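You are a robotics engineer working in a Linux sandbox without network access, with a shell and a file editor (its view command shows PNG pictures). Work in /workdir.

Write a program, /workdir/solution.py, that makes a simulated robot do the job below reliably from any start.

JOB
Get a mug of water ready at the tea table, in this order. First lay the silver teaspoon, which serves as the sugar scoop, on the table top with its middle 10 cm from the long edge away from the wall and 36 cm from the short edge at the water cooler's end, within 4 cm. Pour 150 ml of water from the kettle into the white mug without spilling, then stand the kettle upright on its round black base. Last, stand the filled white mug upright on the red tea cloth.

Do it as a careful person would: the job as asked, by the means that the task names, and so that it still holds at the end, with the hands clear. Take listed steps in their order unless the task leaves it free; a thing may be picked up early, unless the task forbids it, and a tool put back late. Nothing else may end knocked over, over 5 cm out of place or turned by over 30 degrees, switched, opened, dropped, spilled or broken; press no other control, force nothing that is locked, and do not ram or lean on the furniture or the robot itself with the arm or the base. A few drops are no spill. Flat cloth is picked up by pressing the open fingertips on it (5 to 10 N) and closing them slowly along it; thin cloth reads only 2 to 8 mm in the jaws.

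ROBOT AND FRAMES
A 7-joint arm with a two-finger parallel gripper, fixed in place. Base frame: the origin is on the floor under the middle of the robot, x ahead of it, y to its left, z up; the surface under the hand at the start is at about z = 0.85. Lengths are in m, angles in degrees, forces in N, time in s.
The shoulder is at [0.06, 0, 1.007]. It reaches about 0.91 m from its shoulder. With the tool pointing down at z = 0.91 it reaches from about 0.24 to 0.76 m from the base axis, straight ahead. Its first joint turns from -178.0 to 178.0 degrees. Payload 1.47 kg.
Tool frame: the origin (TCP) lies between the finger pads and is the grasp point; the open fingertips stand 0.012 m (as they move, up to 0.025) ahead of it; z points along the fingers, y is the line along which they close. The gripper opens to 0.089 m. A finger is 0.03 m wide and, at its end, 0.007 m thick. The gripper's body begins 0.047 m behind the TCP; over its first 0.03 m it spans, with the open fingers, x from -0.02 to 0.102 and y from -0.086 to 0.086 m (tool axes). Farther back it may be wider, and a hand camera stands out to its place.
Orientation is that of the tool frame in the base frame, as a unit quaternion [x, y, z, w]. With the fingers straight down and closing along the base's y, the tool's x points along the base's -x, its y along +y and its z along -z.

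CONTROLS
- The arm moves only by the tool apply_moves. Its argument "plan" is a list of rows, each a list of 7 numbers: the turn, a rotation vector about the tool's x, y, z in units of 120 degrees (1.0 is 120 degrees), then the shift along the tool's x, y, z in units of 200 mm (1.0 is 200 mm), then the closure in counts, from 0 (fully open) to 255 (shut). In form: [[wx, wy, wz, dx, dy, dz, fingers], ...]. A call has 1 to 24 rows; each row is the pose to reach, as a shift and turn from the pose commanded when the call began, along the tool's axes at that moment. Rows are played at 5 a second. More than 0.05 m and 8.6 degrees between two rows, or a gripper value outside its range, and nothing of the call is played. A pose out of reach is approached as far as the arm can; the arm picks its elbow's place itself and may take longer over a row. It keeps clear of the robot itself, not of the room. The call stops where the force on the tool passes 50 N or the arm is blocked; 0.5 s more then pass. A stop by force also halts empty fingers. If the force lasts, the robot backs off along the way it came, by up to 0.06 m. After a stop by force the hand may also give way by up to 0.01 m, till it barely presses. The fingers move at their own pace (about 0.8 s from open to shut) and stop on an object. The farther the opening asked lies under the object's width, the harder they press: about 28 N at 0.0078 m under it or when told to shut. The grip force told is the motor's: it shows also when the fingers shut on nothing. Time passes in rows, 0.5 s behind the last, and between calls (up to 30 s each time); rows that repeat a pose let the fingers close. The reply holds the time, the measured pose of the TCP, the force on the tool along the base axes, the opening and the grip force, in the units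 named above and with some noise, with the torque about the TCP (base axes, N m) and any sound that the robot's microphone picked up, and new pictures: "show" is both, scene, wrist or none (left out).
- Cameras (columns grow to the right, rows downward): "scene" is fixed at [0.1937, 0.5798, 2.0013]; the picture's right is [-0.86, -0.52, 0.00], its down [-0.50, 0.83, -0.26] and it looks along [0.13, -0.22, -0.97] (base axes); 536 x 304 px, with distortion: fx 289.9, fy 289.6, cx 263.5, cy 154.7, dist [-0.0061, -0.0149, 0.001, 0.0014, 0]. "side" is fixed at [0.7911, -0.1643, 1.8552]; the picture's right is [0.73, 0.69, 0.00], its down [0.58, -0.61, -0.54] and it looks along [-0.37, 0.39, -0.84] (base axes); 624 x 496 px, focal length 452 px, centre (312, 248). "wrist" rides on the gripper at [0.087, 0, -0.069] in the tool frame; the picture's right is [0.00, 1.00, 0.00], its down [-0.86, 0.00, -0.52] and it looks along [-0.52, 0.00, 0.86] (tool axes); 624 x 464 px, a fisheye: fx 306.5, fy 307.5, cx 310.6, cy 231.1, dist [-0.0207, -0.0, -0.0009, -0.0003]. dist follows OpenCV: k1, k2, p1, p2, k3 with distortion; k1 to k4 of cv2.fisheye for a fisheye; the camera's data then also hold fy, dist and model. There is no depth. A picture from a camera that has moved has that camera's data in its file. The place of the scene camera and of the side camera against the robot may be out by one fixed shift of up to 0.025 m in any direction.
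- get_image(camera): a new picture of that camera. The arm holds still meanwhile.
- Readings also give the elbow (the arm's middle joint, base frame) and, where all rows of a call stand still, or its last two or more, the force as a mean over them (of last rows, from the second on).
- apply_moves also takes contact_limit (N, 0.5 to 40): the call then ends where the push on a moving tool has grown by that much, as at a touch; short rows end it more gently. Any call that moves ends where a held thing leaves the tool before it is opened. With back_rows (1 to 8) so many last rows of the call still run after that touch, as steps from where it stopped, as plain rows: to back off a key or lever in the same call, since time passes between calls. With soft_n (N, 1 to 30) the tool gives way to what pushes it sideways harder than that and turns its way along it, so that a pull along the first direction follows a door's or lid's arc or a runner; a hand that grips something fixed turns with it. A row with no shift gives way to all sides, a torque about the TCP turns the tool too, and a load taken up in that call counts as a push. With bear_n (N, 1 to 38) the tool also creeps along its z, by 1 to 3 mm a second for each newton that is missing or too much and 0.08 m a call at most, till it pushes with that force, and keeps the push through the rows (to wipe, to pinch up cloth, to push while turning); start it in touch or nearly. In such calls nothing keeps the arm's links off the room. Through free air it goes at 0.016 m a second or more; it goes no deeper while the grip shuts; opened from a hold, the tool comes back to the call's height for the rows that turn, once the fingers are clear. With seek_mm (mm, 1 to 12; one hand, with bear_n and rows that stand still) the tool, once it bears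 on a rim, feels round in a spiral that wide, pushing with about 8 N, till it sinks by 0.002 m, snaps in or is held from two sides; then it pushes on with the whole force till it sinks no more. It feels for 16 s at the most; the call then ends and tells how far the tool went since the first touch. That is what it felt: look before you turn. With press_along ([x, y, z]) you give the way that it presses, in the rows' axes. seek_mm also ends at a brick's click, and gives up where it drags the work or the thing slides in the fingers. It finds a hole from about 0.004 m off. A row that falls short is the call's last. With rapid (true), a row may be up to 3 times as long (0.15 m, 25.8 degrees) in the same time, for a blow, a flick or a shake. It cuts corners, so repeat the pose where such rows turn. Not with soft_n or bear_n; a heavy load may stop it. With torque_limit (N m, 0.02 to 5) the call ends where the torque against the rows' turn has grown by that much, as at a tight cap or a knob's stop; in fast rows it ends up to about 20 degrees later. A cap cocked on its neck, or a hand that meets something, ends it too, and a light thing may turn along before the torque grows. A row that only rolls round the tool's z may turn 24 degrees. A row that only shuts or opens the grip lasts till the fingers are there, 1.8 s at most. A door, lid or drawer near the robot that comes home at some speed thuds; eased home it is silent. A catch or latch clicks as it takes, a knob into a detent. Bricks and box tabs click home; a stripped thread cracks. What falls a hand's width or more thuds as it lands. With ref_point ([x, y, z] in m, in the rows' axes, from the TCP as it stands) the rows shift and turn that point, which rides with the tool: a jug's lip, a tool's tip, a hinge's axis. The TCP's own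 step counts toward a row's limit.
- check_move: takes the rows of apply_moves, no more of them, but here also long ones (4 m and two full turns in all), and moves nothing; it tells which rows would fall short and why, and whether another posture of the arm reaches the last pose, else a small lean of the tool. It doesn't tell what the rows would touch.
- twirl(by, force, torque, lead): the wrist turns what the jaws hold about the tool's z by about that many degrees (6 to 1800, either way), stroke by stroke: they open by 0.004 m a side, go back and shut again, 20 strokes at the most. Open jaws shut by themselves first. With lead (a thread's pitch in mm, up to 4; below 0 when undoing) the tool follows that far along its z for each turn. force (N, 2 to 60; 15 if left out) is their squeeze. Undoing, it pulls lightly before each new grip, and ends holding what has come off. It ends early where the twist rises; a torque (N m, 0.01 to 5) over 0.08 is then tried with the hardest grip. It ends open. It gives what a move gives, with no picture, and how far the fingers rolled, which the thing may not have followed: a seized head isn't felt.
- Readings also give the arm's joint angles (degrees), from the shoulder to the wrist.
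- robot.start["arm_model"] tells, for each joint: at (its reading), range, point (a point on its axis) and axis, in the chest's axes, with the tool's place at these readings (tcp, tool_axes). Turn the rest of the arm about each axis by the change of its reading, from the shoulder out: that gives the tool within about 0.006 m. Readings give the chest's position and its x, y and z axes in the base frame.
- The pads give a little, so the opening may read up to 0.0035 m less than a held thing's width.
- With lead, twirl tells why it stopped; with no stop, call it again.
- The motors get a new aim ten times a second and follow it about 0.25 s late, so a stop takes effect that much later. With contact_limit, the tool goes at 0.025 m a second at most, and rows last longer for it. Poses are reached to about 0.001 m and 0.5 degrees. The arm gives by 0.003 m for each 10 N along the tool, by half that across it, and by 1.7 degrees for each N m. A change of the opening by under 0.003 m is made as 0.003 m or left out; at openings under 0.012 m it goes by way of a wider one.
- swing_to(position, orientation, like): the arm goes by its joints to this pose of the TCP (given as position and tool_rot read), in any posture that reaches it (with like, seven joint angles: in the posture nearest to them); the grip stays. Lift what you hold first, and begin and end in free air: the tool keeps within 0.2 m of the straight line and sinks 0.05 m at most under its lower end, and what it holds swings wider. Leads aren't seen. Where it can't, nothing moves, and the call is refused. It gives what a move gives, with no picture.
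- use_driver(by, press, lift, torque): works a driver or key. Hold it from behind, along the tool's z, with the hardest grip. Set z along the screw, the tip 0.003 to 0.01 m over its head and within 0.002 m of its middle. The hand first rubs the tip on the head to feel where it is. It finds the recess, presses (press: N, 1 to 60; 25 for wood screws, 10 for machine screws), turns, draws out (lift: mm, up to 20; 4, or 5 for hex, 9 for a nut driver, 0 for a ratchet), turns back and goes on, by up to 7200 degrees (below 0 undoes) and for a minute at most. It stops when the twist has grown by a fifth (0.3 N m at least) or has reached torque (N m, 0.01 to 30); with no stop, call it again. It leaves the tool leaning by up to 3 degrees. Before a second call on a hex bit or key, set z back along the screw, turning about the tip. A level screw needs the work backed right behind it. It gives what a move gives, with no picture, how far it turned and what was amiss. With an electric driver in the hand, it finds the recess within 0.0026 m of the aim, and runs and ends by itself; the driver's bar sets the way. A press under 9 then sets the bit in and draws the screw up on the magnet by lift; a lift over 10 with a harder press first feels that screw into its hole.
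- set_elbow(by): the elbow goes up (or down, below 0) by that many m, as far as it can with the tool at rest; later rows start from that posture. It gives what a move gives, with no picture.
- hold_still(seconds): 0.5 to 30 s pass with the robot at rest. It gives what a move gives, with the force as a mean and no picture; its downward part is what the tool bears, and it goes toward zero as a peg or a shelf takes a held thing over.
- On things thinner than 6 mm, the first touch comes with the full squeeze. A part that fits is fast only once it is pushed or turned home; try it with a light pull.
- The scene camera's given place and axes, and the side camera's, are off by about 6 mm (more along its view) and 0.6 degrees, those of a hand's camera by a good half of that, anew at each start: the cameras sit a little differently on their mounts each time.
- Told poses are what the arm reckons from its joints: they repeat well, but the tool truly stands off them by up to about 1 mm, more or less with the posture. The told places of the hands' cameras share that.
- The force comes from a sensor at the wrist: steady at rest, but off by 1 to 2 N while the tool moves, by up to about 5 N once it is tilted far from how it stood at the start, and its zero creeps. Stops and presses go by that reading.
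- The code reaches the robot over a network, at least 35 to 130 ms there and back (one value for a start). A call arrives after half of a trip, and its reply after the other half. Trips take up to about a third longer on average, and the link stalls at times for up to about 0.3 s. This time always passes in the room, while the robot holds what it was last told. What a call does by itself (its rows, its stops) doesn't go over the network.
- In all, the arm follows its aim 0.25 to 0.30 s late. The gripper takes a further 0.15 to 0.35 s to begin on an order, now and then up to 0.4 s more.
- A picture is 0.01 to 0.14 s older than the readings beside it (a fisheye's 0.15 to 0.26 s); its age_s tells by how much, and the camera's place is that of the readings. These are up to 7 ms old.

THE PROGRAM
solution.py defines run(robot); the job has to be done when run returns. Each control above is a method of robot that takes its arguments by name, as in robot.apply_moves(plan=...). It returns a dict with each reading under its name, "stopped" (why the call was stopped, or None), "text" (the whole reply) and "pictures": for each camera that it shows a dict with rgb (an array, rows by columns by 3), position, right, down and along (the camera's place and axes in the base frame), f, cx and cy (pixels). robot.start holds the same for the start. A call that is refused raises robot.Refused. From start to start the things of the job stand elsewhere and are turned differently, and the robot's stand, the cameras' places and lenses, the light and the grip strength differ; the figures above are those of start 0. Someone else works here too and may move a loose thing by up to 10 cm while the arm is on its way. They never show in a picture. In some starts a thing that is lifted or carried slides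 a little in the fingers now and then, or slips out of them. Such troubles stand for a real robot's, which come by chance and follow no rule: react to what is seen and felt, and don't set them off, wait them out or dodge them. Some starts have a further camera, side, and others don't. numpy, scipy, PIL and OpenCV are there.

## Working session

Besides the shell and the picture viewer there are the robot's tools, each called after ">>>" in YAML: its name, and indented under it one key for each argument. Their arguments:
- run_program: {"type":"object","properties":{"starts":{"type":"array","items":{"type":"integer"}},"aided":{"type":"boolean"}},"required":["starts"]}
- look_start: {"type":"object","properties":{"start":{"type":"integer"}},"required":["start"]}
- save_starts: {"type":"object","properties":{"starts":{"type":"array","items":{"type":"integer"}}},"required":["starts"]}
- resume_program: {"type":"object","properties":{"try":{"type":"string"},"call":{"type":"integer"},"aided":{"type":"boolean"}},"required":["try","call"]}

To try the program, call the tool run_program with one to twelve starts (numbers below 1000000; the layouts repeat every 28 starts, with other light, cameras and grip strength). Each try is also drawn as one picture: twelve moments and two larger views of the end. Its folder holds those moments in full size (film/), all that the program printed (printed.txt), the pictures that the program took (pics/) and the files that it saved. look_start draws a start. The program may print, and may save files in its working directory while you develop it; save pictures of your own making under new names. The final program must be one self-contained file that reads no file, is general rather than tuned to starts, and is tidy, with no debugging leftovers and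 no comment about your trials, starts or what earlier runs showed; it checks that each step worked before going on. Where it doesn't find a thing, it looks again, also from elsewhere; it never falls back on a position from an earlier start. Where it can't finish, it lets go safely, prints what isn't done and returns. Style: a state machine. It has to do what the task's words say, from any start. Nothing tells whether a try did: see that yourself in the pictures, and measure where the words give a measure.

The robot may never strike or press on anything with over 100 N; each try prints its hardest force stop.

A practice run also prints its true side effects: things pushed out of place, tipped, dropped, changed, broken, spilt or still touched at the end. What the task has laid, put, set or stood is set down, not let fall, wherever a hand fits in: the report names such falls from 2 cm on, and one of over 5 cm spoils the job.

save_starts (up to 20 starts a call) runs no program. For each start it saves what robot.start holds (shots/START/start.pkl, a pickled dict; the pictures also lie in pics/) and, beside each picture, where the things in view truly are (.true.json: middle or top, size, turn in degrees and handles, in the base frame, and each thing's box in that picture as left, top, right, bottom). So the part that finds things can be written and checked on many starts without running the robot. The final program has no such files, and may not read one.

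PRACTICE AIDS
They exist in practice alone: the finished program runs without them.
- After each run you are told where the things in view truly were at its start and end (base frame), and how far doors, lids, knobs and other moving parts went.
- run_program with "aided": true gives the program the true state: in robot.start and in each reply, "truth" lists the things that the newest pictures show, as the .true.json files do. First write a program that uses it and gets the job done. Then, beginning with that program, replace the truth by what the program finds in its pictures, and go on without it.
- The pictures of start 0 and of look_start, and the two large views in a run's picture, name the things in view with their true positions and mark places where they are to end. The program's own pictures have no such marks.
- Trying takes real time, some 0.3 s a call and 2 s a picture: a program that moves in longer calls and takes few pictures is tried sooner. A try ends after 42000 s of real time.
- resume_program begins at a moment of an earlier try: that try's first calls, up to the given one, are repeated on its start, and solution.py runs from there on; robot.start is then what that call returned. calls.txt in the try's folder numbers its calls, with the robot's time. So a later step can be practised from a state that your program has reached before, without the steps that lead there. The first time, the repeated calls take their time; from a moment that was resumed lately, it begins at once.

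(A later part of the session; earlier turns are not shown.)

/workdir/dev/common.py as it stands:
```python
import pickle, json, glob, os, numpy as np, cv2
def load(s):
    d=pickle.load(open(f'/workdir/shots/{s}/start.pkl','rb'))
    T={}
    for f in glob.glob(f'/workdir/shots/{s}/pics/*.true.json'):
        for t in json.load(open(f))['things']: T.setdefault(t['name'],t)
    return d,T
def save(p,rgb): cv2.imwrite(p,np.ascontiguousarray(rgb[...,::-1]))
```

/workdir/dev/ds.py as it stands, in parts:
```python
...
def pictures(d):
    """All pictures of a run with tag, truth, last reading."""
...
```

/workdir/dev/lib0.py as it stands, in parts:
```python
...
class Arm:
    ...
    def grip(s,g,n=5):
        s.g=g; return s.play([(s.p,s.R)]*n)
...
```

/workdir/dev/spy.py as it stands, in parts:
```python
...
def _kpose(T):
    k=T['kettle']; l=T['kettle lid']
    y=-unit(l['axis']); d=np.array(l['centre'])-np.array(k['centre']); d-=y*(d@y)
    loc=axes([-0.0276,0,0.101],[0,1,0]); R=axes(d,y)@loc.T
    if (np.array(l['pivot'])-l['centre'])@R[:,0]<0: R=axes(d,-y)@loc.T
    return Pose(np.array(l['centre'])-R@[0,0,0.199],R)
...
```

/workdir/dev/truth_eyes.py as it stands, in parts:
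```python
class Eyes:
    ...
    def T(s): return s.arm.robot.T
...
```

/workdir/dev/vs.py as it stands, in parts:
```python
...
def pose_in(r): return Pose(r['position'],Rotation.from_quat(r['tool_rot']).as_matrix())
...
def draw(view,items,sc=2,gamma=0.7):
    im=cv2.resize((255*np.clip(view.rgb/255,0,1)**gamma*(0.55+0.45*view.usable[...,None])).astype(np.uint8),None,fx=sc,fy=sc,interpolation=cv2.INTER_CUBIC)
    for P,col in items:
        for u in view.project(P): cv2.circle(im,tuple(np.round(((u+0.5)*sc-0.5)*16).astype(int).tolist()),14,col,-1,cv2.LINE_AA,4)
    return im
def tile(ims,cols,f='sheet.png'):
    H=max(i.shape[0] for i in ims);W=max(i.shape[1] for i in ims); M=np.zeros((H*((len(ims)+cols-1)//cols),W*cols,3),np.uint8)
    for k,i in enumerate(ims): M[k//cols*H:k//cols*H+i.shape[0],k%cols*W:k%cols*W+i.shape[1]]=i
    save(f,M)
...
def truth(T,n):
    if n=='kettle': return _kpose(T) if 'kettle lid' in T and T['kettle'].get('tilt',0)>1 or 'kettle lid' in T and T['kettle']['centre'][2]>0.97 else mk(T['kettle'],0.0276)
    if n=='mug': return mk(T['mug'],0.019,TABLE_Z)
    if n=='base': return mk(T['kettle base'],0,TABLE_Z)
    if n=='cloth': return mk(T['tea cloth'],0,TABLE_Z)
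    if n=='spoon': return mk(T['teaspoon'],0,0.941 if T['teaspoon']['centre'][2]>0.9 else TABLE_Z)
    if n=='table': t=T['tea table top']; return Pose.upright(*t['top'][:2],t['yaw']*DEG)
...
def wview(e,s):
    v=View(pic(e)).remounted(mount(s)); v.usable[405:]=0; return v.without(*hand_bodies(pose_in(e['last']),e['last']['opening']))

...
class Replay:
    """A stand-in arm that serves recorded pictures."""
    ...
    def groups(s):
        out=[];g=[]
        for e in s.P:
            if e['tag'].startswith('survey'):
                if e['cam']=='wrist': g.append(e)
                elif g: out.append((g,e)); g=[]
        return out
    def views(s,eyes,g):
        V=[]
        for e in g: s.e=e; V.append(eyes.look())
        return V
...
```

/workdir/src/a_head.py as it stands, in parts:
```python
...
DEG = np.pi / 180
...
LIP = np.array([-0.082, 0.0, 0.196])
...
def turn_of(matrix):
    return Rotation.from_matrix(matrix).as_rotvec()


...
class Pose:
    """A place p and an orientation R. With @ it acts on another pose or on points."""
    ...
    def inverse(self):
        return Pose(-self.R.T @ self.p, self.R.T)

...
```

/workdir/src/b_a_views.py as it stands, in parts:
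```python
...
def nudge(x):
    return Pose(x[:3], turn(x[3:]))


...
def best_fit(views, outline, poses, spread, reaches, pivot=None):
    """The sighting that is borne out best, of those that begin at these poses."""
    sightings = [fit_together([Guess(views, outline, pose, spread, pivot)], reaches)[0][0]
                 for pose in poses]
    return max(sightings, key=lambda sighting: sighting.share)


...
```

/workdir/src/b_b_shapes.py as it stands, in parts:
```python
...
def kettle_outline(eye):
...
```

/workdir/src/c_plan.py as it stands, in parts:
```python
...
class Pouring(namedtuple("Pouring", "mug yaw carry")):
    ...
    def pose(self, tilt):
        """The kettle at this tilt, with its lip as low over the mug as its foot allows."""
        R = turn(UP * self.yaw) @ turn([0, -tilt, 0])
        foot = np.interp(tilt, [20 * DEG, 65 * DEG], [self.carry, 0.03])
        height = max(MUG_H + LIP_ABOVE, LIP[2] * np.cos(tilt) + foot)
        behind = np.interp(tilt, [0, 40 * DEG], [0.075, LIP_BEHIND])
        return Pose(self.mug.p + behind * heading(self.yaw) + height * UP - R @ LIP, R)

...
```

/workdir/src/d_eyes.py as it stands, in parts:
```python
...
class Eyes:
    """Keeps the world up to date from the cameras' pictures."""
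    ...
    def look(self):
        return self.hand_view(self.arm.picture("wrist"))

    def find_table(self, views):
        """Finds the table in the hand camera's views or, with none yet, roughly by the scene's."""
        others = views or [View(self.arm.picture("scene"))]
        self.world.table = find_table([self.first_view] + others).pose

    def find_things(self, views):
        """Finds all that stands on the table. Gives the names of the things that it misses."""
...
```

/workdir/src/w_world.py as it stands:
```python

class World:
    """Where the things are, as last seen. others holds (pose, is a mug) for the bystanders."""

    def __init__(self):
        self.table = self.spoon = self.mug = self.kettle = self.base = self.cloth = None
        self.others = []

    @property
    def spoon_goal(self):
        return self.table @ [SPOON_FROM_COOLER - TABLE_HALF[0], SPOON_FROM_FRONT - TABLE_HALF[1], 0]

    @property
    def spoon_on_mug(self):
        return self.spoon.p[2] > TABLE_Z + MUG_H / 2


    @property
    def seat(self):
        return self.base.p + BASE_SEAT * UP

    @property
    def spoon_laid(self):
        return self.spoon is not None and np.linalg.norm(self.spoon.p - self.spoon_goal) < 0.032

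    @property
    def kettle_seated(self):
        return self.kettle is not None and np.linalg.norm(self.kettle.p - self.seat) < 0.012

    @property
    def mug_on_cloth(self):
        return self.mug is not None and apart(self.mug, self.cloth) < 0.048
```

```bash
cd /workdir; cat src/d_arm.py src/e_job.py
```

```text
# ---------------------------------------------------------------------------------------------
# The arm
# ---------------------------------------------------------------------------------------------

Pace = namedtuple("Pace", "speed spin")
BRISK, GENTLE, SLOW = Pace(0.15, 26 * DEG), Pace(0.08, 16 * DEG), Pace(0.025, 6 * DEG)
ROW_TIME, MOST_ROWS = 0.2, 24


def pose_in(reply):
    return Pose(reply["position"], Rotation.from_quat(reply["tool_rot"]).as_matrix())


class Arm:
    """Turns tool paths into the robot's rows, and keeps the newest readings."""

    def __init__(self, robot):
        self.robot, self.reply = robot, robot.start
        self.opening = self.reply["opening"]

    @property
    def pose(self):
        return pose_in(self.reply)

    @property
    def posture(self):
        return np.radians(self.reply["joint angles"])

    @property
    def width(self):
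        return self.reply["opening"]

    def play(self, poses, **options):
        """One call with a row for each pose. Tells why it stopped, if it did."""
        closure = int(np.clip(round(255 * (1 - self.opening / FULL_OPENING)), 0, 255))
        steps = [self.pose.inverse() @ pose for pose in poses]
        plan = [[*(turn_of(a.R) / (120 * DEG)).tolist(), *(a.p / 0.2).tolist(), closure]
                for a in steps]
        self.reply = self.robot.apply_moves(plan=plan, **options)
        miss = poses[-1].inverse() @ self.pose
        strayed = np.linalg.norm(miss.p) > 0.015 or np.linalg.norm(turn_of(miss.R)) > 5 * DEG
        return self.reply["stopped"] or ("the tool is off its way" if strayed else None)

    def travel(self, path, pace, **options):
        """Follows a path, easing in and out of each call. Tells why it stopped, if it did."""
        poses, times = [self.pose], [0.0]
        for pose in path:
            step = poses[-1].inverse() @ pose
            need = max(np.linalg.norm(step.p) / pace.speed,
                       np.linalg.norm(turn_of(step.R)) / pace.spin)
            poses.append(pose)
            times.append(times[-1] + need + 1e-4)
        calls = int(np.ceil(times[-1] / (ROW_TIME * (MOST_ROWS - 1))))
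        rows = max(2, int(np.ceil(times[-1] / calls / ROW_TIME)))
        part = np.append(np.arange(1, rows + 1) / rows, 1)
        turns = Slerp(times, Rotation.from_matrix([a.R for a in poses]))
        for call in range(calls):
            at = np.minimum((call + part ** 2 * (3 - 2 * part)) / calls, 1) * times[-1]
            places = np.array([np.interp(at, times, x) for x in zip(*(a.p for a in poses))]).T
            stop = self.play([Pose(*a) for a in zip(places, turns(at).as_matrix())], **options)
            if stop:
                return stop
        return None

    def move(self, path, pace=BRISK, **options):
        stop = self.travel(path, pace, **options)
        if stop:
            raise Setback(f"a move was cut short ({stop})")

    def feel(self, goal, force, speed=0.012):
        """Creeps toward goal. True if the push on the tool grew by force on the way."""
        rows = np.linalg.norm(goal.p - self.pose.p) / (speed * ROW_TIME)
        steps = between(self.pose, goal, max(1, int(np.ceil(rows))))
        return any(self.play(steps[i:i + MOST_ROWS], contact_limit=force)
                   for i in range(0, len(steps), MOST_ROWS))

    def set_opening(self, opening):
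        if abs(opening - self.opening) > 0.001:
            self.opening = opening
            self.play([self.pose] * 6)

    def raise_elbow(self):
        self.reply = self.robot.set_elbow(by=0.2)

    def weigh(self, seconds):
        """The downward load on the tool. Its zero creeps, so only quick differences count."""
        self.reply = self.robot.hold_still(seconds=seconds)
        return -self.reply["mean force"][2]

    def picture(self, camera):
        return self.robot.get_image(camera=camera)["pictures"][camera]


# ---------------------------------------------------------------------------------------------
# The job
# ---------------------------------------------------------------------------------------------

class State(Enum):
    SURVEY = auto()
    MAKE_ROOM = auto()
    TAKE_SPOON = auto()
    LAY_SPOON = auto()
    TAKE_KETTLE = auto()
    POUR = auto()
    SEAT_KETTLE = auto()
    TAKE_MUG = auto()
    SET_MUG = auto()
    RECOVER = auto()
    GIVE_UP = auto()
    DONE = auto()


MOST_VISITS = {State.SURVEY: 24, State.RECOVER: 12}
WIDTHS = {"spoon": (0.003, 0.016), "kettle": (0.016, 0.032), "mug": (0.068, 0.084)}
RELEASES = {"spoon": SPOON_OPENING, "kettle": LOOP_OPENING, "mug": FULL_OPENING}


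class Job:
    """One method for each state. Each does its step, checks it and names the next state."""

    def __init__(self, robot):
        self.arm, self.world = Arm(robot), World()
        self.eyes = Eyes(self.arm, self.world)
        self.planner = Planner(Kinematics(robot.start), self.world)
        self.visits = Counter()
        self.held = self.grip = self.pouring = None
        self.poured = self.kettle_weight = self.empty_hand = 0.0

    def run(self):
        state = State.SURVEY
        while state is not State.DONE:
            self.visits[state] += 1
            if self.visits[state] > MOST_VISITS.get(state, 6):
                state = State.GIVE_UP
            try:
                state = getattr(self, state.name.lower())()
            except (Setback, self.arm.robot.Refused) as trouble:
                print(f"{state.name}: {trouble}")
                state = State.RECOVER

    def to_do(self):
        """The parts of the job that are still open, in their order, with their first states."""
        world = self.world
        parts = (("the teaspoon is not laid at its place", State.TAKE_SPOON, world.spoon_laid),
                 ("the water is not poured", State.TAKE_KETTLE, self.filled),
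                 ("the kettle is not on its base", State.TAKE_KETTLE, world.kettle_seated),
                 ("the mug is not on the tea cloth", State.TAKE_MUG, world.mug_on_cloth))
        return [(words, state) for words, state, done in parts if not done]

    @property
    def filled(self):
        return self.poured > WATER_ML - 8

    # Moves that the states share.

    def go_to(self, goal, without=(), load=NO_LOAD, pace=BRISK):
        arm = self.arm
        way = self.planner.way_to(arm.pose, arm.posture, goal, arm.width,
                                  Obstacles(self.world, without), load)
        if way.plan is None:
            raise Setback("there is no free way")
        arm.move(way.plan, pace)

    def take(self, name, grip, approach, without):
        """Goes to a thing, looks at it again from near by, and closes the fingers on it."""
        arm, world = self.arm, self.world
        arm.set_opening(RELEASES[name])
        self.go_to((getattr(world, name) @ grip).backed(approach), without)
        arm.raise_elbow()
        self.eyes.look_closely(name)
        taken = getattr(world, name) @ grip
        arm.move([taken.backed(approach)], GENTLE)
        if arm.feel(taken, 5, 0.024):
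            arm.move([taken.backed(approach)], GENTLE)
            raise Setback(f"the hand met something on its way to the {name}")
        self.empty_hand = arm.weigh(1.5) if name != "spoon" else 0
        arm.set_opening(0)
        self.held, self.grip = name, getattr(world, name).inverse() @ arm.pose
        self.check_grip()

    def check_grip(self):
        least, most = WIDTHS[self.held]
        if not least < self.arm.width < most:
            raise Setback(f"the {self.held} is not in the fingers")

    def carry(self, path, pace=GENTLE):
        """Moves the held thing along a path of its own poses."""
        self.arm.move([pose @ self.grip for pose in path], pace)
        self.check_grip()

    @property
    def carried(self):
        return self.arm.pose @ self.grip.inverse()

    def set_down(self, place, force):
        """Lowers the held thing till it is borne, lets go and draws the hand out."""
        arm = self.arm
        self.carry([place.shifted(UP * 0.012)], SLOW)
        if not arm.feel((place @ self.grip).shifted(UP * -0.012), force):
            raise Setback(f"nothing bears the {self.held}")
        setattr(self.world, self.held, self.carried.at_height(place.p[2]))
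        self.let_go()

    def let_go(self):
        arm = self.arm
        arm.set_opening(RELEASES[self.held])
        back = LOOP_APPROACH if self.held == "kettle" else 0.09
        self.held = self.pouring = None
        arm.move([arm.pose.backed(back)], GENTLE)

    # The states.

    def survey(self):
        world, arm = self.world, self.arm
        if world.table is None:
            self.eyes.find_table()
        cameras = []
        near_end = np.copysign(0.25, (world.table.inverse() @ arm.pose.p)[0])
        for x in (near_end, 0, -near_end):
            views = self.planner.view(world.table @ [x, -0.1, 0], (0.52, 0.48, 0.44),
                                      np.array([80, 74]) * DEG,
                                      [world.table.yaw + 90 * DEG - 1.2 * x], arm.posture)
            if views:
                self.go_to(views[0])
                arm.set_opening(FULL_OPENING)
                cameras.append(self.eyes.look())
        self.eyes.find_things(cameras)
        open_parts = self.to_do()
        if not open_parts:
            print(f"Done, with about {self.poured:.0f} ml of water in the mug.")
        return open_parts[0][1] if open_parts else State.DONE

    def make_room(self):
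        world, arm = self.world, self.arm
        shift = self.planner.kettle_shift(not world.spoon_laid)
        if shift.plan is None:
            raise Setback("there is no room to work")
        grip, way = shift.plan
        self.take("kettle", grip, 0.07, ())
        self.carry(way, SLOW)
        world.kettle = way[-1]
        self.let_go()
        return State.SURVEY

    def take_spoon(self):
        grip = self.planner.spoon_grip().plan
        if grip is None:
            return State.MAKE_ROOM
        self.take("spoon", grip, 0.09, ())
        self.carry([self.carried.shifted(UP * 0.035)])
        return State.LAY_SPOON

    def lay_spoon(self):
        place = self.planner.spoon_place(self.grip).plan
        if place is None:
            raise Setback("there is no room for the spoon")
        above = place.at_height(max(self.carried.p[2], TABLE_Z + 0.03))
        self.go_to(above @ self.grip, ("spoon",), placed(self.grip.inverse(), SPOON_SHELL), GENTLE)
        self.carry([place.shifted(UP * 0.03)])
        self.set_down(place, 2)
        return State.SURVEY

    def take_kettle(self):
        arm = self.arm
        grip = self.planner.kettle_grip(not self.filled).plan
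        if grip is None:
            return State.MAKE_ROOM
        self.take("kettle", grip, LOOP_APPROACH, ())
        self.eyes.learn_grip(self.grip)
        self.carry([self.carried.shifted(UP * 0.025)], SLOW)
        self.kettle_weight = arm.weigh(2) - self.empty_hand
        if self.kettle_weight < 4:
            raise Setback("the kettle did not come up")
        self.grip = self.eyes.kettle_grip(self.grip)
        return State.SEAT_KETTLE if self.filled else State.POUR

    def pour(self):
        arm = self.arm
        choice = self.planner.pour(self.world.kettle, self.grip, arm.posture)
        if choice.plan is None:
            raise Setback("there is no room to pour")
        pouring, way = choice.plan
        self.carry(way)
        self.eyes.look_at_mug()
        self.pouring = pouring
        print('kettle weight', self.kettle_weight)
        onset = (77 - (self.kettle_weight - 12.5) * ML_PER_N / 26) * DEG
        dry = onset - 4 * DEG
        for first, last in ((0, 45 * DEG), (45 * DEG, dry)):
            self.grip = self.eyes.kettle_grip(self.grip)
            self.carry(pouring.path(first, last))
        self.grip = self.eyes.kettle_grip(self.grip)
        self.carry([pouring.pose(dry)], SLOW)
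        self.meter(dry)
        self.carry(pouring.path(dry, 0))
        self.pouring = None
        self.grip = self.eyes.kettle_grip(self.grip)
        return State.SEAT_KETTLE

    def meter(self, dry):
        arm, pouring = self.arm, self.pouring
        full, tilt, poured, then = arm.weigh(2), dry, 0.0, arm.reply["time"]
        flow = 0.0
        while tilt < STEEPEST_POUR:
            coming = poured + 2.5 * flow
            tilt += np.clip((WATER_ML + 6 - coming) / 26, 0, 1.0) * DEG
            arm.play([pouring.pose(tilt) @ self.grip])
            now = (full - arm.weigh(0.5)) * ML_PER_N
            flow, poured, then = (now - poured) / (arm.reply["time"] - then), now, arm.reply["time"]
            print(f"t {then:.1f} tilt {tilt / DEG:.1f} poured {poured:.1f} flow {flow:.1f}")
            if poured + 0.8 * flow > WATER_ML:
                break
        arm.play([a @ self.grip for a in pouring.path(tilt, dry, 5)[1:]])
        for _ in range(3):
            self.poured = (full - arm.weigh(2)) * ML_PER_N
            print("poured", self.poured)

    def seat_kettle(self):
        self.eyes.look_at_base()
        self.stand_kettle(self.world.seat)
        return State.SURVEY

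    def stand_kettle(self, spot):
        way = self.planner.seat(self.carried, self.grip, self.arm.posture, spot).plan
        if way is None:
            raise Setback("there is no way to stand the kettle down")
        self.carry(way)
        place = way[-1].at_height(spot[2])
        self.carry([place.shifted(UP * 0.025)])
        self.grip = self.eyes.kettle_grip(self.grip)
        self.set_down(place, 0.7 * (self.kettle_weight - self.poured / ML_PER_N))

    def take_mug(self):
        grip = self.planner.mug_grip().plan
        if grip is None:
            raise Setback("there is no room to take the mug")
        self.take("mug", grip, 0.1, ())
        self.carry([self.carried.shifted(UP * 0.018)], SLOW)
        print("mug weight", self.arm.weigh(2) - self.empty_hand)
        return State.SET_MUG

    def set_mug(self):
        place = self.planner.mug_place(self.grip).plan
        if place is None:
            raise Setback("there is no room on the cloth")
        self.go_to(place.shifted(UP * 0.018) @ self.grip, ("mug", "table"),
                   placed(self.grip.inverse(), MUG_SHELL), GENTLE)
        self.eyes.look_at_cloth()
        self.set_down(place, 3)
        return State.SURVEY

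    def recover(self):
        arm = self.arm
        if self.held and WIDTHS[self.held][0] < arm.width:
            if self.pouring:
                self.carry(self.pouring.path(self.carried.tilt, 0))
            if self.held == "kettle":
                self.stand_kettle(self.world.kettle.p)
            else:
                arm.feel(arm.pose.shifted(UP * -0.15), 3)
        if self.held:
            self.let_go()
        return State.SURVEY

    def give_up(self):
        for words, _ in self.to_do():
            print(f"Not done: {words}.")
        return State.DONE


def run(robot):
    Job(robot).run()
```

```bash
cd /workdir; cat dev/spy.py dev/dry.py dev/g2.py dev/truth_eyes.py dev/vs.py dev/ds.py dev/f6.py dev/tp.py
```

```text
# ===================================== DEV ONLY =====================================
import pickle, time as _time
def _tr(reply):
    T={}
    for t in reply.get('truth',[]) or []:
        n=t['name']
        while n in T: n+='+'
        T[n]=t
    return T
def _kpose(T):
    k=T['kettle']; l=T['kettle lid']
    y=-unit(l['axis']); d=np.array(l['centre'])-np.array(k['centre']); d-=y*(d@y)
    loc=axes([-0.0276,0,0.101],[0,1,0]); R=axes(d,y)@loc.T
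    if (np.array(l['pivot'])-l['centre'])@R[:,0]<0: R=axes(d,-y)@loc.T
    return Pose(np.array(l['centre'])-R@[0,0,0.199],R)
class Spy:
    def __init__(s,robot):
        s._r=robot; s.start=robot.start; s.Refused=robot.Refused; s.log=[]; s.T=_tr(robot.start); s.n=0; s.tag=''; s.last=robot.start
        s._keep('start',{},robot.start)
    def _keep(s,name,kw,r):
        e={k:v for k,v in r.items() if k not in('pictures','text')}
        e['pictures']={c:{k:v for k,v in p.items() if k!='rgb'} for c,p in (r.get('pictures') or {}).items()}
        e.update(call=name,n=s.n,tag=s.tag,kw={k:v for k,v in kw.items() if k!='plan'}); e['text']=r.get('text','')[:700]; s.log.append(e)
        if 'position' in r: s.last=r
        T=_tr(r)
        for k,t in T.items():
            if k in s.T and 'centre' in t and not k.endswith('+') and k!='kettle lid':
                d=np.array(t['centre'])-s.T[k]['centre']; held=JOB and JOB.held
                if np.linalg.norm(d)>0.004 and not (held and held in k and k!='kettle base'):
                    print('   [moved]',s.n,s.tag,k,np.round(d,3),'yaw',s.T[k].get('yaw'),t.get('yaw'),'tilt',t.get('tilt'),'tcp dist %.2f'%np.linalg.norm(np.array(s.last['position'])-t['centre']))
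        s.T.update(T)
        for line in r.get('text','').split('\n'):
            if any(w in line for w in('sound','heard','thud','click','short','reach')): print('   [text]',s.n,line[:150])
        if r.get('stopped') and not kw.get('contact_limit'): print('   [stop]',s.n,r['stopped'])
    def __getattr__(s,name):
        def f(**kw):
            t0=_time.time(); r=getattr(s._r,name)(**kw); s.n+=1; s._keep(name,kw,r); s.log[-1]['wall']=_time.time()-t0
            if _time.time()-T0>WALL_LIMIT: raise SystemExit('watchdog')
            return r
        return f
JOB=None; T0=_time.time(); WALL_LIMIT=3000
def _wrap_states():
    for st in State:
        n=st.name.lower()
        if hasattr(Job,n):
            def g(self,_f=getattr(Job,n),_n=n):
                self.arm.robot.tag=_n; print('>>',_n,'call',self.arm.robot.n,'t',self.arm.reply['time']); return _f(self)
            setattr(Job,n,g)
_wrap_states()
def run(robot):
    global JOB
    spy=Spy(robot); t0=_time.process_time()
    import threading,os,sys
    def _kill():
        pickle.dump(spy.log,open('log.pkl','wb')); print('hard watchdog',flush=True); os._exit(1)
    tm=threading.Timer(WALL_LIMIT+300,_kill); tm.daemon=True; tm.start()
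    try:
        JOB=Job(spy)
        if 'dev_main' in globals(): dev_main(JOB)
        else: JOB.run()
    finally:
        pickle.dump(spy.log,open('log.pkl','wb')); print('calls',spy.n,'sim',spy.last['time'],'cpu %.0f'%(_time.process_time()-t0),'wall %.0f'%(_time.time()-T0))

def _dry_pour(self):
    arm=self.arm; self.arm.robot.tag='pour'; print('>> dry pour',arm.robot.n,'weight',self.kettle_weight)
    choice=self.planner.pour(self.world.kettle,self.grip,arm.posture)
    if choice.plan is None: raise Setback('no room to pour')
    pouring,way=choice.plan; print('   room %.3f yaw %.0f carry %.2f'%(choice.room,pouring.yaw/DEG+45,pouring.carry))
    self.carry(way); self.eyes.look_at_mug(); self.grip=self.eyes.kettle_grip(self.grip)
    if int(abs(arm.robot.start['position'][0])*1e4)%3==0:
        arm.robot.tag='noise'; home=arm.aim
        print('   s05',[round(arm.weigh(0.5),2) for i in range(7)])
        print('   m05',[(arm.play([home.shifted(UP*0.002*(i%2))]),round(arm.weigh(0.5),2))[1] for i in range(5)])
        print('   m15',[(arm.play([home.shifted(UP*0.002*(i%2))]),round(arm.weigh(1.5),2))[1] for i in range(4)])
        arm.robot.tag='pour'
    w0=arm.weigh(1.5)
    self.pouring=pouring; self.carry(pouring.path(0,50*DEG)); print('   tilt bias',round(arm.weigh(1.5)-w0,2)); self.grip=self.eyes.kettle_grip(self.grip)
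    self.carry(pouring.path(50*DEG,0)); self.pouring=None; self.grip=self.eyes.kettle_grip(self.grip); self.poured=150
    self.kettle_weight+=1.47
    return State.SEAT_KETTLE
Job.pour=_dry_pour

SLOPE=8
def dev_main(job):
    arm,w,eyes=job.arm,job.world,job.eyes; rb=arm.robot
    arm.opening=FULL_OPENING
    eyes.find_table(); eyes.find_things([])
    grip=loop_grip(-1,SLOPE*DEG)
    job.take('kettle',grip,LOOP_APPROACH,()); g0=_kpose(rb.T).inverse()@arm.pose
    def note():
        g=_kpose(rb.T).inverse()@arm.pose
        print(arm.reply['time'],'z %.3f'%(_kpose(rb.T).p[2]-TABLE_Z),np.round((g.p-g0.p)*1000),np.round(turn_of(g0.R@g.R.T)/DEG),arm.width,arm.reply['gripper_force'])
    arm.move([arm.pose.shifted(UP*0.025)],SLOW); note(); arm.weigh(2); note()
    for i in range(5): arm.move([arm.pose.shifted(UP*0.021)],GENTLE); note()
    for i in range(4): arm.move([arm.pose.shifted([-0.02,-0.03,0])],GENTLE); note()
    for i in range(6): arm.move([arm.pose.shifted([0.03*(-1)**i,0.04*(-1)**i,0])],GENTLE); note()

class Eyes:
    def __init__(s,arm,world): s.arm,s.world=arm,world
    @property
    def T(s): return s.arm.robot.T
    def look(s,tag='survey',cam='wrist'):
        old=s.arm.robot.tag; s.arm.robot.tag=old+':'+tag; p=s.arm.picture(cam); s.arm.robot.tag=old; return p
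    def find_table(s):
        t=s.T['tea table top']; s.world.table=Pose.upright(*t['top'][:2],t['yaw']*DEG)
    def mk(s,o,off,z=None):
        y=o.get('yaw',0)*DEG; c=np.array(o['centre'])-off*heading(y)
        return Pose.upright(c[0],c[1],y,o['foot_top_z'][0] if z is None else z)
    def read(s,names):
        w,T=s.world,s.T
        for n in names:
            if n=='kettle': w.kettle=s.mk(T['kettle'],0.0276)
            if n=='mug': w.mug=s.mk(T['mug'],0.019,TABLE_Z)
            if n=='base': w.base=s.mk(T['kettle base'],0,TABLE_Z)
            if n=='cloth': w.cloth=s.mk(T['tea cloth'],0,TABLE_Z)
            if n=='spoon': w.spoon=s.mk(T['teaspoon'],0,0.941 if T['teaspoon']['centre'][2]>0.9 else TABLE_Z)
    def find_things(s,cams):
        s.look('survey','scene'); w=s.world
        s.read(['kettle','mug','base','cloth','spoon'])
        w.others=[(w.table@Pose.upright(-0.025,0.147,-90*DEG,0),True),(w.table@Pose.upright(0.099,0.120,20*DEG,0),True),(w.table@Pose.upright(0.36,0.125,0,0),False)]
    def again(s,name):
        old=getattr(s.world,name); s.read([name])
        if apart(old,getattr(s.world,name))>0.015: raise Setback('the %s has moved'%name)
    def look_closely(s,name): s.look('close '+name); s.again(name)
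    def learn_grip(s,grip): s.look('grip'); s.g0=grip
    def kettle_grip(s,grip):
        s.look('held'); g=_kpose(s.T).inverse()@s.arm.pose
        print('   in hand',np.round((g.p-s.g0.p)*1000),np.round(turn_of(s.g0.R@g.R.T)/DEG,1)); return g
    def look_at_mug(s): s.look('mug','scene'); s.look('mug'); s.again('mug')
    def look_at_base(s): s.look('base','scene'); s.again('base')
    def look_at_cloth(s): s.look('cloth'); s.again('cloth')
from ds import *
from common import save,load
import sys,time
from scipy.optimize import least_squares
def src(*fs): return ''.join(open(f).read() for f in fs)
exec(src('/workdir/src/a_head.py','/workdir/src/w_world.py',*sorted(glob.glob('/workdir/src/b_*.py')),'/workdir/src/c_plan.py','/workdir/src/d_arm.py','/workdir/src/d_eyes.py'))
SIFT={s:Pose(x[:3],turn(x[3:])) for s,x in pickle.load(open('/workdir/dev/mounts.pkl','rb')).items()}
def pose_in(r): return Pose(r['position'],Rotation.from_quat(r['tool_rot']).as_matrix())
_s=open('/workdir/dev/spy.py').read(); exec(_s[_s.index('def _tr'):_s.index('class Spy')])
def draw(view,items,sc=2,gamma=0.7):
    im=cv2.resize((255*np.clip(view.rgb/255,0,1)**gamma*(0.55+0.45*view.usable[...,None])).astype(np.uint8),None,fx=sc,fy=sc,interpolation=cv2.INTER_CUBIC)
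    for P,col in items:
        for u in view.project(P): cv2.circle(im,tuple(np.round(((u+0.5)*sc-0.5)*16).astype(int).tolist()),14,col,-1,cv2.LINE_AA,4)
    return im
def tile(ims,cols,f='sheet.png'):
    H=max(i.shape[0] for i in ims);W=max(i.shape[1] for i in ims); M=np.zeros((H*((len(ims)+cols-1)//cols),W*cols,3),np.uint8)
    for k,i in enumerate(ims): M[k//cols*H:k//cols*H+i.shape[0],k%cols*W:k%cols*W+i.shape[1]]=i
    save(f,M)
_M={}
def mount(s):
    if s not in _M:
        d=[x for x in sorted(glob.glob(f'/workdir/data/*_start{s}')) if os.path.exists(x+'/pics/000_wrist.png')][0]
        e=[e for e in pictures(d) if e['cam']=='wrist'][0]; _M[s]=fit_together([Guess([View(pic(e))],fingers_outline,pose_in(e['last']),FIXED)],(24,12,6,3,2),[0.004]*3+[0.006]*3)[1]
    return _M[s]
def mk(o,off,z=None):
    y=o.get('yaw',0)*DEG; c=np.array(o['centre'])-off*heading(y); return Pose.upright(c[0],c[1],y,o['foot_top_z'][0] if z is None else z)
def truth(T,n):
    if n=='kettle': return _kpose(T) if 'kettle lid' in T and T['kettle'].get('tilt',0)>1 or 'kettle lid' in T and T['kettle']['centre'][2]>0.97 else mk(T['kettle'],0.0276)
    if n=='mug': return mk(T['mug'],0.019,TABLE_Z)
    if n=='base': return mk(T['kettle base'],0,TABLE_Z)
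    if n=='cloth': return mk(T['tea cloth'],0,TABLE_Z)
    if n=='spoon': return mk(T['teaspoon'],0,0.941 if T['teaspoon']['centre'][2]>0.9 else TABLE_Z)
    if n=='table': t=T['tea table top']; return Pose.upright(*t['top'][:2],t['yaw']*DEG)
def rect(v,pose,ax,x0,x1,y0,y1,res,off=(0,0,0),grid=0.01,gamma=0.6):
    xs=np.arange(x0,x1,res); ys=np.arange(y1,y0,-res); I=np.eye(3)
    P=pose@(np.array(off)+xs[None,:,None]*I[ax[0]]+ys[:,None,None]*I[ax[1]])
    uv=v.project(P).astype(np.float32); im=cv2.remap(v.rgb,uv[...,0],uv[...,1],cv2.INTER_CUBIC); im=(255*np.clip(im/255.,0,1)**gamma).astype(np.uint8)
    for x in np.arange(np.ceil(x0/grid),x1/grid):
        for y in np.arange(np.ceil(y0/grid),y1/grid):
            c=(int(round((x*grid-x0)/res)),int(round((y1-y*grid)/res))); big=x%5==0 and y%5==0
            cv2.circle(im,c,2 if big else 1,(255,0,0) if big else (0,255,255),-1)
            if big: cv2.putText(im,'%d,%d'%(round(x*grid*1000),round(y*grid*1000)),(c[0]+3,c[1]-3),0,0.35,(255,255,0),1)
    return im
def hand_bodies(tool,opening):
    half,tip=opening/2,0.025-0.013*(opening/FULL_OPENING)**2
    out=[]
    for sd in(-1,1):
        out.append([(x,sd*(half+y),tip+z) for x in(-0.017,0.018) for y,z in((-0.001,-0.001),(0.009,-0.001),(0.014,-0.045),(-0.001,-0.05))])
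        out.append([(x,sd*(half+y),tip+z) for x in(-0.017,0.022) for y,z in((0.0,-0.042),(0.02,-0.04),(0.044,-0.062),(0.03,-0.085),(-0.008,-0.085))])
    return [tool@np.array(b) for b in out]
def wview(e,s):
    v=View(pic(e)).remounted(mount(s)); v.usable[405:]=0; return v.without(*hand_bodies(pose_in(e['last']),e['last']['opening']))

def balance(v,table):
    px=v.project(table@grid(0.44,0.2,0.02)); px=px[v.sees(px)]
    v.balance(np.median([read(v.rgb[...,i],px) for i in range(3)],1)); return v

class Replay:
    """A stand-in arm that serves recorded pictures."""
    def __init__(s,d):
        s.P=pictures(d); e=[e for e in s.P if e['cam']=='wrist'][0]; s.e=e; s.robot=s
        s.start=dict(e['last'],pictures={'wrist':pic(e)}); s.scene=s.P[0]
    pose=property(lambda s:pose_in(s.e['last'])); width=property(lambda s:s.e['last']['opening']); posture=property(lambda s:np.radians(s.e['last']['joint angles']))
    def picture(s,cam): return pic(s.e if cam=='wrist' else s.scene)
    def groups(s):
        out=[];g=[]
        for e in s.P:
            if e['tag'].startswith('survey'):
                if e['cam']=='wrist': g.append(e)
                elif g: out.append((g,e)); g=[]
        return out
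    def views(s,eyes,g):
        V=[]
        for e in g: s.e=e; V.append(eyes.look())
        return V
def err(p,t): return '%s %.1f'%(np.round((p.p-t.p)*1000).astype(int),wrap(p.yaw-t.yaw)/DEG)
import pickle,json,glob,os,numpy as np,cv2
def pictures(d):
    """All pictures of a run with tag, truth, last reading."""
    L=pickle.load(open(d+'/log.pkl','rb')); out=[]; T={}
    files={c:sorted(glob.glob(d+'/pics/*_%s.png'%c)) for c in('wrist','scene','side')}
    meta={c:[json.load(open(f[:-4]+'.json')) for f in files[c]] for c in files}; idx={c:0 for c in files}
    for e in L:
        if 'position' in e: last=e
        N={}
        for t in e.get('truth') or []:
            n=t['name']
            while n in N: n+='+'
            N[n]=t
        T={**T,**N}
        for c,p in e['pictures'].items():
            i=idx[c]
            while i<len(files[c]) and (np.abs(np.array(meta[c][i]['position'])-p['position']).max()>3e-4 or abs(meta[c][i].get('age_s',0)-p.get('age_s',0))>2e-3): i+=1
            if i>=len(files[c]): continue
            idx[c]=i+1
            out.append(dict(cam=c,tag=e['tag'],n=e['n'],file=files[c][i],pic=dict(p),T=T,last=last))
    return out
def pic(e):
    p=dict(e['pic']); p['rgb']=cv2.imread(e['file'])[...,::-1].copy(); return p
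if __name__=='__main__':
    import sys
    for e in pictures(sys.argv[1]): print(e['n'],e['cam'],e['tag'],e['file'][-14:])
from vs import *
ims=[]
def arm_bodies(kin,q,tool):
    joints=kin.forward(q[None])[2][0]; ball=0.075*np.vstack([np.eye(3),-np.eye(3),unit(list(itertools.product((-1,1),repeat=3)))])
    chain=[joints[0],joints[3],joints[4],joints[5],tool@[0,0,-0.2],tool@[0.03,0,-0.05]]
    return [np.vstack([a+ball,b+ball]) for a,b in zip(chain,chain[1:])]
for d in sorted(glob.glob('../data/013_start*')):
    s=int(d.split('start')[1]); arm=Replay(d); w=World(); eyes=Eyes(arm,w); eyes.find_table([]); kin=Kinematics(arm.start)
    g,sc=arm.groups()[0]; V=arm.views(eyes,g); arm.scene=sc; eyes.find_table(V); eyes.find_things(V)
    out=[str(np.round(eyes.scene_mount.p*1000))]
    for e in arm.P:
        if e['cam']=='scene' and (e['tag'] in('pour:mug','seat_kettle:base') or e is sc):
            v=View(pic(e)).remounted(eyes.scene_mount); k=truth(e['T'],'kettle')
            v=v.without(*arm_bodies(kin,np.radians(e['last']['joint angles']),pose_in(e['last'])),*[k@b for b in KETTLE_BODIES]); it=[]
            for n in ('mug','base'):
                if e['tag'].endswith(n) or e is sc:
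                    p=getattr(w,n); r=best_fit([v],OUTLINES[n],[p],SLIDE,(4,2)); pts=p@OUTLINES[n](p.inverse()@v.pose.p)[0]
                    r2=best_fit([v],OUTLINES[n],[p.shifted([-.07,.07,0]) if n=='mug' else p.shifted([.04,-.04,0])],SLIDE,(4,2))
                    out.append('%s:%s vis%.2f %s q%.2f (off q%.2f)'%(e['tag'][:4],n,v.sees(v.project(pts)).mean(),np.round((r.pose.p-p.p)[:2]*1000),r.share,r2.share)); it.append((pts,(255,0,0)))
            if e['tag']=='pour:mug' and len(ims)<9: ims.append(draw(v,it,1))
    print(s,*out,sep=' | ')
tile(ims,3)
from common import *
import time,sys
exec(''.join(open('/workdir/src/'+f).read() for f in ['a_head.py','w_world.py','c_plan.py']))
def tworld(T):
    w=World(); t=T['tea table top']; w.table=Pose.upright(*t['top'][:2],t['yaw']*DEG)
    def mk(n,off,z=TABLE_Z):
        o=T[n]; y=o.get('yaw',0)*DEG; c=np.array(o['centre'])-off*heading(y); return Pose.upright(c[0],c[1],y,z)
    w.kettle=mk('kettle',0.0276); w.mug=mk('mug',0.019); w.base=mk('kettle base',0); w.cloth=mk('tea cloth',0); w.spoon=mk('teaspoon',0,0.942)
    w.others=[(w.table@Pose.upright(-0.025,0.147,-90*DEG,0),True),(w.table@Pose.upright(0.099,0.120,20*DEG,0),True),(w.table@Pose.upright(0.36,0.125,0,0),False)]
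    return w
if __name__=='__main__':
  for s in [int(x) for x in sys.argv[1:]] or range(28):
    d,T=load(s); w=tworld(T); P=Planner(Kinematics(d),w); t0=time.time()
    sg=P.spoon_grip(); out='%d spoon %.3f'%(s,sg.room)
    if sg.plan is not None:
        pl=P.spoon_place(sg.plan).plan; out+=' z%s off %.3f yaw %.0f'%(np.round(sg.plan.R[0,[0,2]],1),np.linalg.norm(pl.p-w.spoon_goal),pl.yaw/DEG)
    w0=copy.copy(w); w.spoon=pl if sg.plan is not None else Pose(w.spoon_goal)
    kg=P.kettle_grip(True); out+=' | kettle %.3f'%kg.room
    if kg.plan is not None:
        po=P.pour(w.kettle,kg.plan,kg.posture); se=P.seat(po.plan[1][-1],kg.plan,po.posture,w.seat)
        out+=' z%s pour %.3f %.0f h%.2f seat %.3f %.0f h%.2f'%(np.round(kg.plan.R[1:,2],2),po.room,po.plan[0].yaw/DEG-w.table.yaw/DEG,po.plan[0].carry,se.room,se.plan[-1].yaw/DEG-w.table.yaw/DEG,se.plan[-1].p[2]-TABLE_Z)
    out+=' | mug %.3f  %.1fs'%(P.mug_grip().room,time.time()-t0)
    if min(sg.room,kg.room)<0.012:
        need=sg.plan is None; w.spoon=w0.spoon if need else w.spoon; sh=P.kettle_shift(need); out+='\n    shift %.3f'%sh.room
        if sh.plan: e=sh.plan[1][-1]; out+=' %s %.0f grip %s %.1fs'%(np.round(w.table.R.T@(e.p-w.kettle.p),2),e.yaw/DEG,np.round(sh.plan[0].R[0,[0,2]],2),time.time()-t0)
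    print(out,flush=True)
```

```bash
cd /workdir; grep -v "in hand" data/013_start74/printed.txt | tail -22; echo; grep -h "moved" data/013_start7[26]/printed.txt | head; cd dev; python3 ds.py ../data/014_start57; python3 ds.py ../data/013_start57 | awk '{printf "%s:%s:%s  ", $1,$2,$3}'; ls ../data/014_start57; cat ../data/014_start57/printed.txt | head -30
```

```text
>> survey call 0 t 0.0
>> take_spoon call 8 t 13.5
>> lay_spoon call 17 t 38.7
>> survey call 27 t 75.6
>> take_kettle call 36 t 90.8
>> dry pour 48 weight 13.49
   room 0.013 yaw -180 carry 0.04
   tilt bias -0.77
>> seat_kettle call 59 t 141.5
>> survey call 68 t 162.9
>> take_mug call 77 t 177.6
   [moved] 82 take_mug mug [0.056 0.021 0.   ] yaw -135.0 -132.0 tilt 0 tcp dist 0.05
   [moved] 84 take_mug mug [-0.012  0.024  0.001] yaw -132.0 -136.0 tilt 1 tcp dist 0.05
TAKE_MUG: the mug is not in the fingers
>> recover call 84 t 193.2
>> survey call 86 t 198.1
>> take_mug call 93 t 206.2
mug weight 3.14
>> set_mug call 102 t 226.3
>> survey call 108 t 236.8
Done, with about 150 ml of water in the mug.
calls 115 sim 245.2 cpu 13 wall 1532

0 scene  /000_scene.png
0 wrist  /000_wrist.png
0 side  s/000_side.png
1 scene :survey /001_scene.png
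5 wrist take_kettle:close kettle /006_wrist.png
10 wrist take_kettle:grip /012_wrist.png
13 wrist take_kettle:held /016_wrist.png
17 scene pour:mug /022_scene.png
18 wrist pour:held /023_wrist.png
20 wrist pour:held /025_wrist.png
21 scene pour:mug /026_scene.png
23 wrist pour:held /028_wrist.png
24 scene seat_kettle:base /029_scene.png
28 wrist seat_kettle:held /034_wrist.png
33 wrist seat_kettle:after /041_wrist.png
0:scene:/000_scene.png  0:wrist:/000_wrist.png  0:side:s/000_side.png  3:wrist:survey:survey  5:wrist:survey:survey  7:wrist:survey:survey  8:scene:survey:survey  12:wrist:take_spoon:close  25:wrist:survey:survey  27:wrist:survey:survey  29:wrist:survey:survey  30:scene:survey:survey  34:wrist:take_kettle:close  39:wrist:take_kettle:grip  42:wrist:take_kettle:held  45:scene:pour:mug  46:wrist:pour:mug  47:wrist:pour:held  76:wrist:pour:held  78:wrist:pour:held  79:scene:seat_kettle:base  83:wrist:seat_kettle:held  90:wrist:survey:survey  92:wrist:survey:survey  94:wrist:survey:survey  95:scene:survey:survey  98:wrist:take_mug:close  106:wrist:set_mug:cloth  112:wrist:survey:survey  114:wrist:survey:survey  116:wrist:survey:survey  117:scene:survey:survey  calls.txt
film
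film.png
log.pkl
pics
printed.txt
solution.py
   [text] 4 out of reach, approached as far as the arm can: row 1
slope 7 side +1
seated off [ 0. -0.  0.]
lift 0,-7,0 | c 1,-7,-1 | c 1,-7,-2 | c 2,-8,-3 | mug 2,-8,-3 | 45 2,0,-3 | 0 1,-1,-2 | s 1,-4,-1 | s 1,-6,-2 | down 2,-5,-2
calls 33 sim 62.0 cpu 3 wall 396
```

```bash
cd /workdir/dev; cat > h1.py <<'EOF'
from vs import *
HELD_SPREAD=np.array([0.002,0.003,0.006,4*DEG,8*DEG,8*DEG])
def held(view,tool,grip):
    kettle=tool@grip.inverse(); pivot=Pose(grip.p)
    starts=[kettle@pivot@nudge(np.array([0,0,0,0,a,b])*DEG)@pivot.inverse() for a,b in ((0,0),(-7,0),(7,0),(0,7),(0,-7))]
    return best_fit([view],kettle_outline,starts,HELD_SPREAD,(16,8,4,2),pivot)
ims=[]
for d in sorted(glob.glob('../data/%s_start*'%sys.argv[1])):
    s=int(d.split('start')[1]); out=[]
    for e in pictures(d):
        if e['cam']!='wrist': continue
        tool=pose_in(e['last'])
        if e['tag'].endswith('grip'):
            k=truth(e['T'],'kettle'); grip=k.inverse()@tool
        elif e['tag'].endswith('held'):
            k=_kpose(e['T']); v=wview(e,s); t0=time.time()
            r=held(v,tool,grip); grip=r.pose.inverse()@tool
            out.append('q%.2f lip%s foot%s r%s'%(r.share,np.round((r.pose@LIP-k@LIP)*1000).astype(int),np.round((r.pose.p-k.p)*1000).astype(int),np.round(turn_of(k.R.T@r.pose.R)/DEG).astype(int)))
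            if s in(57,63,76) and len(ims)<12: ims.append(draw(v,[(r.pose@kettle_outline(r.pose.inverse()@v.pose.p)[0],(255,0,0))],1)[:,40:-40][::1,::1])
    print(s,'%.2fs'%(time.time()-t0),*out,sep=' | ')
tile([cv2.resize(i,None,fx=.7,fy=.7,interpolation=cv2.INTER_AREA) for i in ims],4)
EOF
python3 h1.py 014 | sed 's/\[ */[/g; s/  */ /g'
```

```text
Traceback (most recent call last):
  File "/workdir/dev/h1.py", line 16, in <module>
    k=_kpose(e['T']); v=wview(e,s); t0=time.time()
      ^^^^^^
NameError: name '_kpose' is not defined
```

```bash
cd /workdir/dev; sed -i '1a from vs import _kpose' h1.py; python3 h1.py 014 | sed 's/\[ */[/g; s/  */ /g'
```

```text
57 | 0.06s | q0.79 lip[1 -2 3] foot[2 2 1] r[-1 1 0] | q0.87 lip[-1 -5 6] foot[3 3 3] r[-2 2 -1] | q0.86 lip[1 -4 2] foot[1 -1 1] r[0 0 -1] | q0.80 lip[-1 -1 5] foot[4 0 2] r[0 1 0] | q0.76 lip[2 -3 4] foot[2 3 2] r[-1 1 0]
58 | 0.06s | q0.83 lip[-6 4 7] foot[1 5 4] r[0 2 2] | q0.78 lip[-4 -8 6] foot[1 4 3] r[2 2 1] | q0.69 lip[-2 -4 2] foot[0 -1 0] r[1 1 1] | q0.74 lip[-2 -5 4] foot[4 2 2] r[2 1 1] | q0.74 lip[5 -6 5] foot[-1 -2 3] r[1 1 1]
63 | 0.07s | q0.83 lip[3 -3 5] foot[4 1 3] r[0 1 -1] | q0.79 lip[-2 -6 5] foot[4 -1 4] r[-1 1 -1] | q0.82 lip[1 -6 2] foot[2 -1 1] r[-1 0 -1] | q0.87 lip[-1 -4 6] foot[5 -3 3] r[-1 2 -1] | q0.80 lip[-2 -3 6] foot[3 -1 4] r[-1 1 0]
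65 | 0.06s | q0.84 lip[2 -4 2] foot[0 3 0] r[-1 1 -1] | q0.80 lip[3 -5 3] foot[0 2 1] r[-1 1 -2] | q0.77 lip[4 -5 2] foot[2 -1 -1] r[0 1 -2] | q0.70 lip[8 -7 -5] foot[2 -7 -3] r[1 -1 -4] | q0.78 lip[3 -4 2] foot[1 2 1] r[-1 1 -2]
66 | 0.06s | q0.88 lip[5 -6 7] foot[6 2 4] r[-1 2 -2] | q0.81 lip[3 -5 5] foot[4 2 3] r[-1 1 -1] | q0.91 lip[6 -2 6] foot[3 6 2] r[-2 1 -1] | q0.80 lip[5 -5 6] foot[0 7 4] r[-3 1 -1] | q0.83 lip[1 -8 8] foot[7 0 5] r[-1 2 -2]
68 | 0.06s | q0.77 lip[5 -6 7] foot[6 2 4] r[-1 2 -2] | q0.81 lip[2 -9 9] foot[7 1 6] r[-1 3 -2] | q0.79 lip[6 -6 6] foot[5 1 2] r[-1 1 -2] | q0.79 lip[4 -11 9] foot[8 -1 5] r[0 2 -3] | q0.83 lip[0 -7 8] foot[4 1 5] r[-1 2 -1]
71 | 0.06s | q0.69 lip[7 -4 11] foot[-2 -10 5] r[0 3 2]
72 | 0.06s
74 | 0.08s | q0.78 lip[-6 6 6] foot[0 9 3] r[0 2 1] | q0.70 lip[2 6 7] foot[6 -1 4] r[2 2 1] | q0.73 lip[1 2 1] foot[1 -4 -1] r[2 1 0] | q0.73 lip[1 5 4] foot[5 4 2] r[0 1 0] | q0.81 lip[-6 2 7] foot[-2 7 4] r[0 2 1]
76 | 0.08s | q0.75 lip[2 -3 2] foot[2 0 1] r[0 1 0] | q0.84 lip[3 -5 2] foot[2 -2 1] r[0 1 -1] | q0.73 lip[7 -5 5] foot[5 1 0] r[-1 2 -2] | q0.90 lip[4 -5 4] foot[2 2 2] r[-1 1 -1] | q0.82 lip[3 -3 5] foot[2 4 3] r[0 2 0]
```

```bash
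cd /workdir/dev; cat > h2.py <<'EOF'
from vs import *
from vs import _kpose
HELD_SPREAD=np.array([0.002,0.003,0.006,4*DEG,8*DEG,8*DEG])
def held(view,tool,grip):
    kettle=tool@grip.inverse(); pivot=Pose(grip.p)
    starts=[kettle@pivot@nudge(np.array([0,0,0,0,a,b])*DEG)@pivot.inverse() for a,b in ((0,0),(-7,0),(7,0),(0,7),(0,-7))]
    return best_fit([view],kettle_outline,starts,HELD_SPREAD,(16,8,4,2),pivot)
ims=[]
for d in sorted(glob.glob('../data/%s_start*'%sys.argv[1])):
    s=int(d.split('start')[1]); out=[]
    arm=Replay(d.replace('014','013')); w=World(); eyes=Eyes(arm,w); eyes.find_table([])
    g,sc=arm.groups()[0]; V=arm.views(eyes,g); arm.scene=sc; eyes.find_table(V); eyes.find_things(V)
    for e in pictures(d):
        if e['cam']!='wrist': continue
        tool=pose_in(e['last']); arm.e=e
        if e['tag'].endswith('grip'):
            k=truth(e['T'],'kettle'); grip=k.inverse()@tool; k2=_kpose(e['T'])
        elif e['tag'].endswith('held'): k=_kpose(e['T'])
        else: continue
        v=eyes.look(); r=held(v,tool,grip); grip=r.pose.inverse()@tool; dl=k.inverse()@r.pose
        out.append('q%.2f L%s F%s r%s'%(r.share,np.round((dl@LIP-LIP)*1000).astype(int),np.round(dl.p*1000).astype(int),np.round(turn_of(dl.R)/DEG).astype(int)))
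        if s in(57,68) and len(ims)<6: ims.append(draw(v,[(r.pose@kettle_outline(r.pose.inverse()@v.pose.p)[0],(255,0,0))],1)[:,40:-40][::1,::1])
    print(s,*out[:4],sep=' | ')
tile(ims,3)
EOF
python3 h2.py 014 | sed 's/\[ */[/g; s/  */ /g'
```

```text
57 | q0.85 L[2 6 6] F[-4 2 3] r[-1 2 -1] | q0.74 L[2 3 4] F[-3 0 2] r[-1 1 -1] | q0.88 L[3 4 5] F[-3 0 3] r[-1 2 -1] | q0.86 L[1 5 3] F[-1 1 2] r[-1 1 -1]
58 | q0.87 L[2 -5 5] F[-2 -2 3] r[0 1 1] | q0.81 L[3 -7 7] F[-4 -3 4] r[0 2 2] | q0.78 L[5 -7 6] F[-3 3 3] r[2 2 1] | q0.69 L[3 -4 1] F[1 0 0] r[1 0 1]
63 | q0.91 L[0 5 4] F[-3 3 3] r[0 1 -1] | q0.83 L[1 5 5] F[-3 2 4] r[0 1 -1] | q0.77 L[1 7 6] F[-4 -1 4] r[-2 1 -1] | q0.81 L[0 6 4] F[-2 0 3] r[-1 0 -1]
65 | q0.73 L[1 6 2] F[-1 0 1] r[-1 1 -1] | q0.83 L[1 4 1] F[-2 -2 0] r[-1 1 -1] | q0.75 L[2 5 4] F[-3 -6 3] r[-3 1 -1] | q0.77 L[2 6 0] F[-1 0 -1] r[-1 1 -2]
66 | q0.91 L[0 7 4] F[-3 2 3] r[-1 1 -1] | q0.88 L[1 6 5] F[-4 2 3] r[-1 1 -1] | q0.81 L[0 5 4] F[-3 1 3] r[-1 1 -1] | q0.91 L[1 6 5] F[-3 -2 4] r[-2 1 -1]
68 | q0.80 L[1 7 6] F[-4 3 4] r[-1 1 -2] | q0.85 L[2 8 7] F[-5 3 5] r[-1 2 -2] | q0.74 L[3 6 10] F[-8 -4 6] r[-3 3 -1] | q0.74 L[-1 2 0] F[0 -3 1] r[-1 0 -1]
71 | q0.74 L[1 -8 5] F[-3 -6 3] r[0 1 2] | q0.69 L[3 -8 9] F[-6 -6 5] r[0 3 2]
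72
74 | q0.78 L[-1 -9 4] F[-4 -2 3] r[1 1 2] | q0.83 L[0 -9 6] F[-6 -6 4] r[0 2 1] | q0.71 L[0 -5 6] F[-6 0 4] r[1 2 0] | q0.73 L[0 -1 -1] F[-1 2 -1] r[1 0 -1]
76 | q0.89 L[0 7 1] F[-1 3 1] r[-1 0 -1] | q0.73 L[3 7 5] F[-3 3 3] r[-1 2 -1] | q0.84 L[2 6 3] F[-1 3 2] r[-1 1 -1] | q0.75 L[2 9 5] F[-4 3 3] r[-1 2 -2]
```

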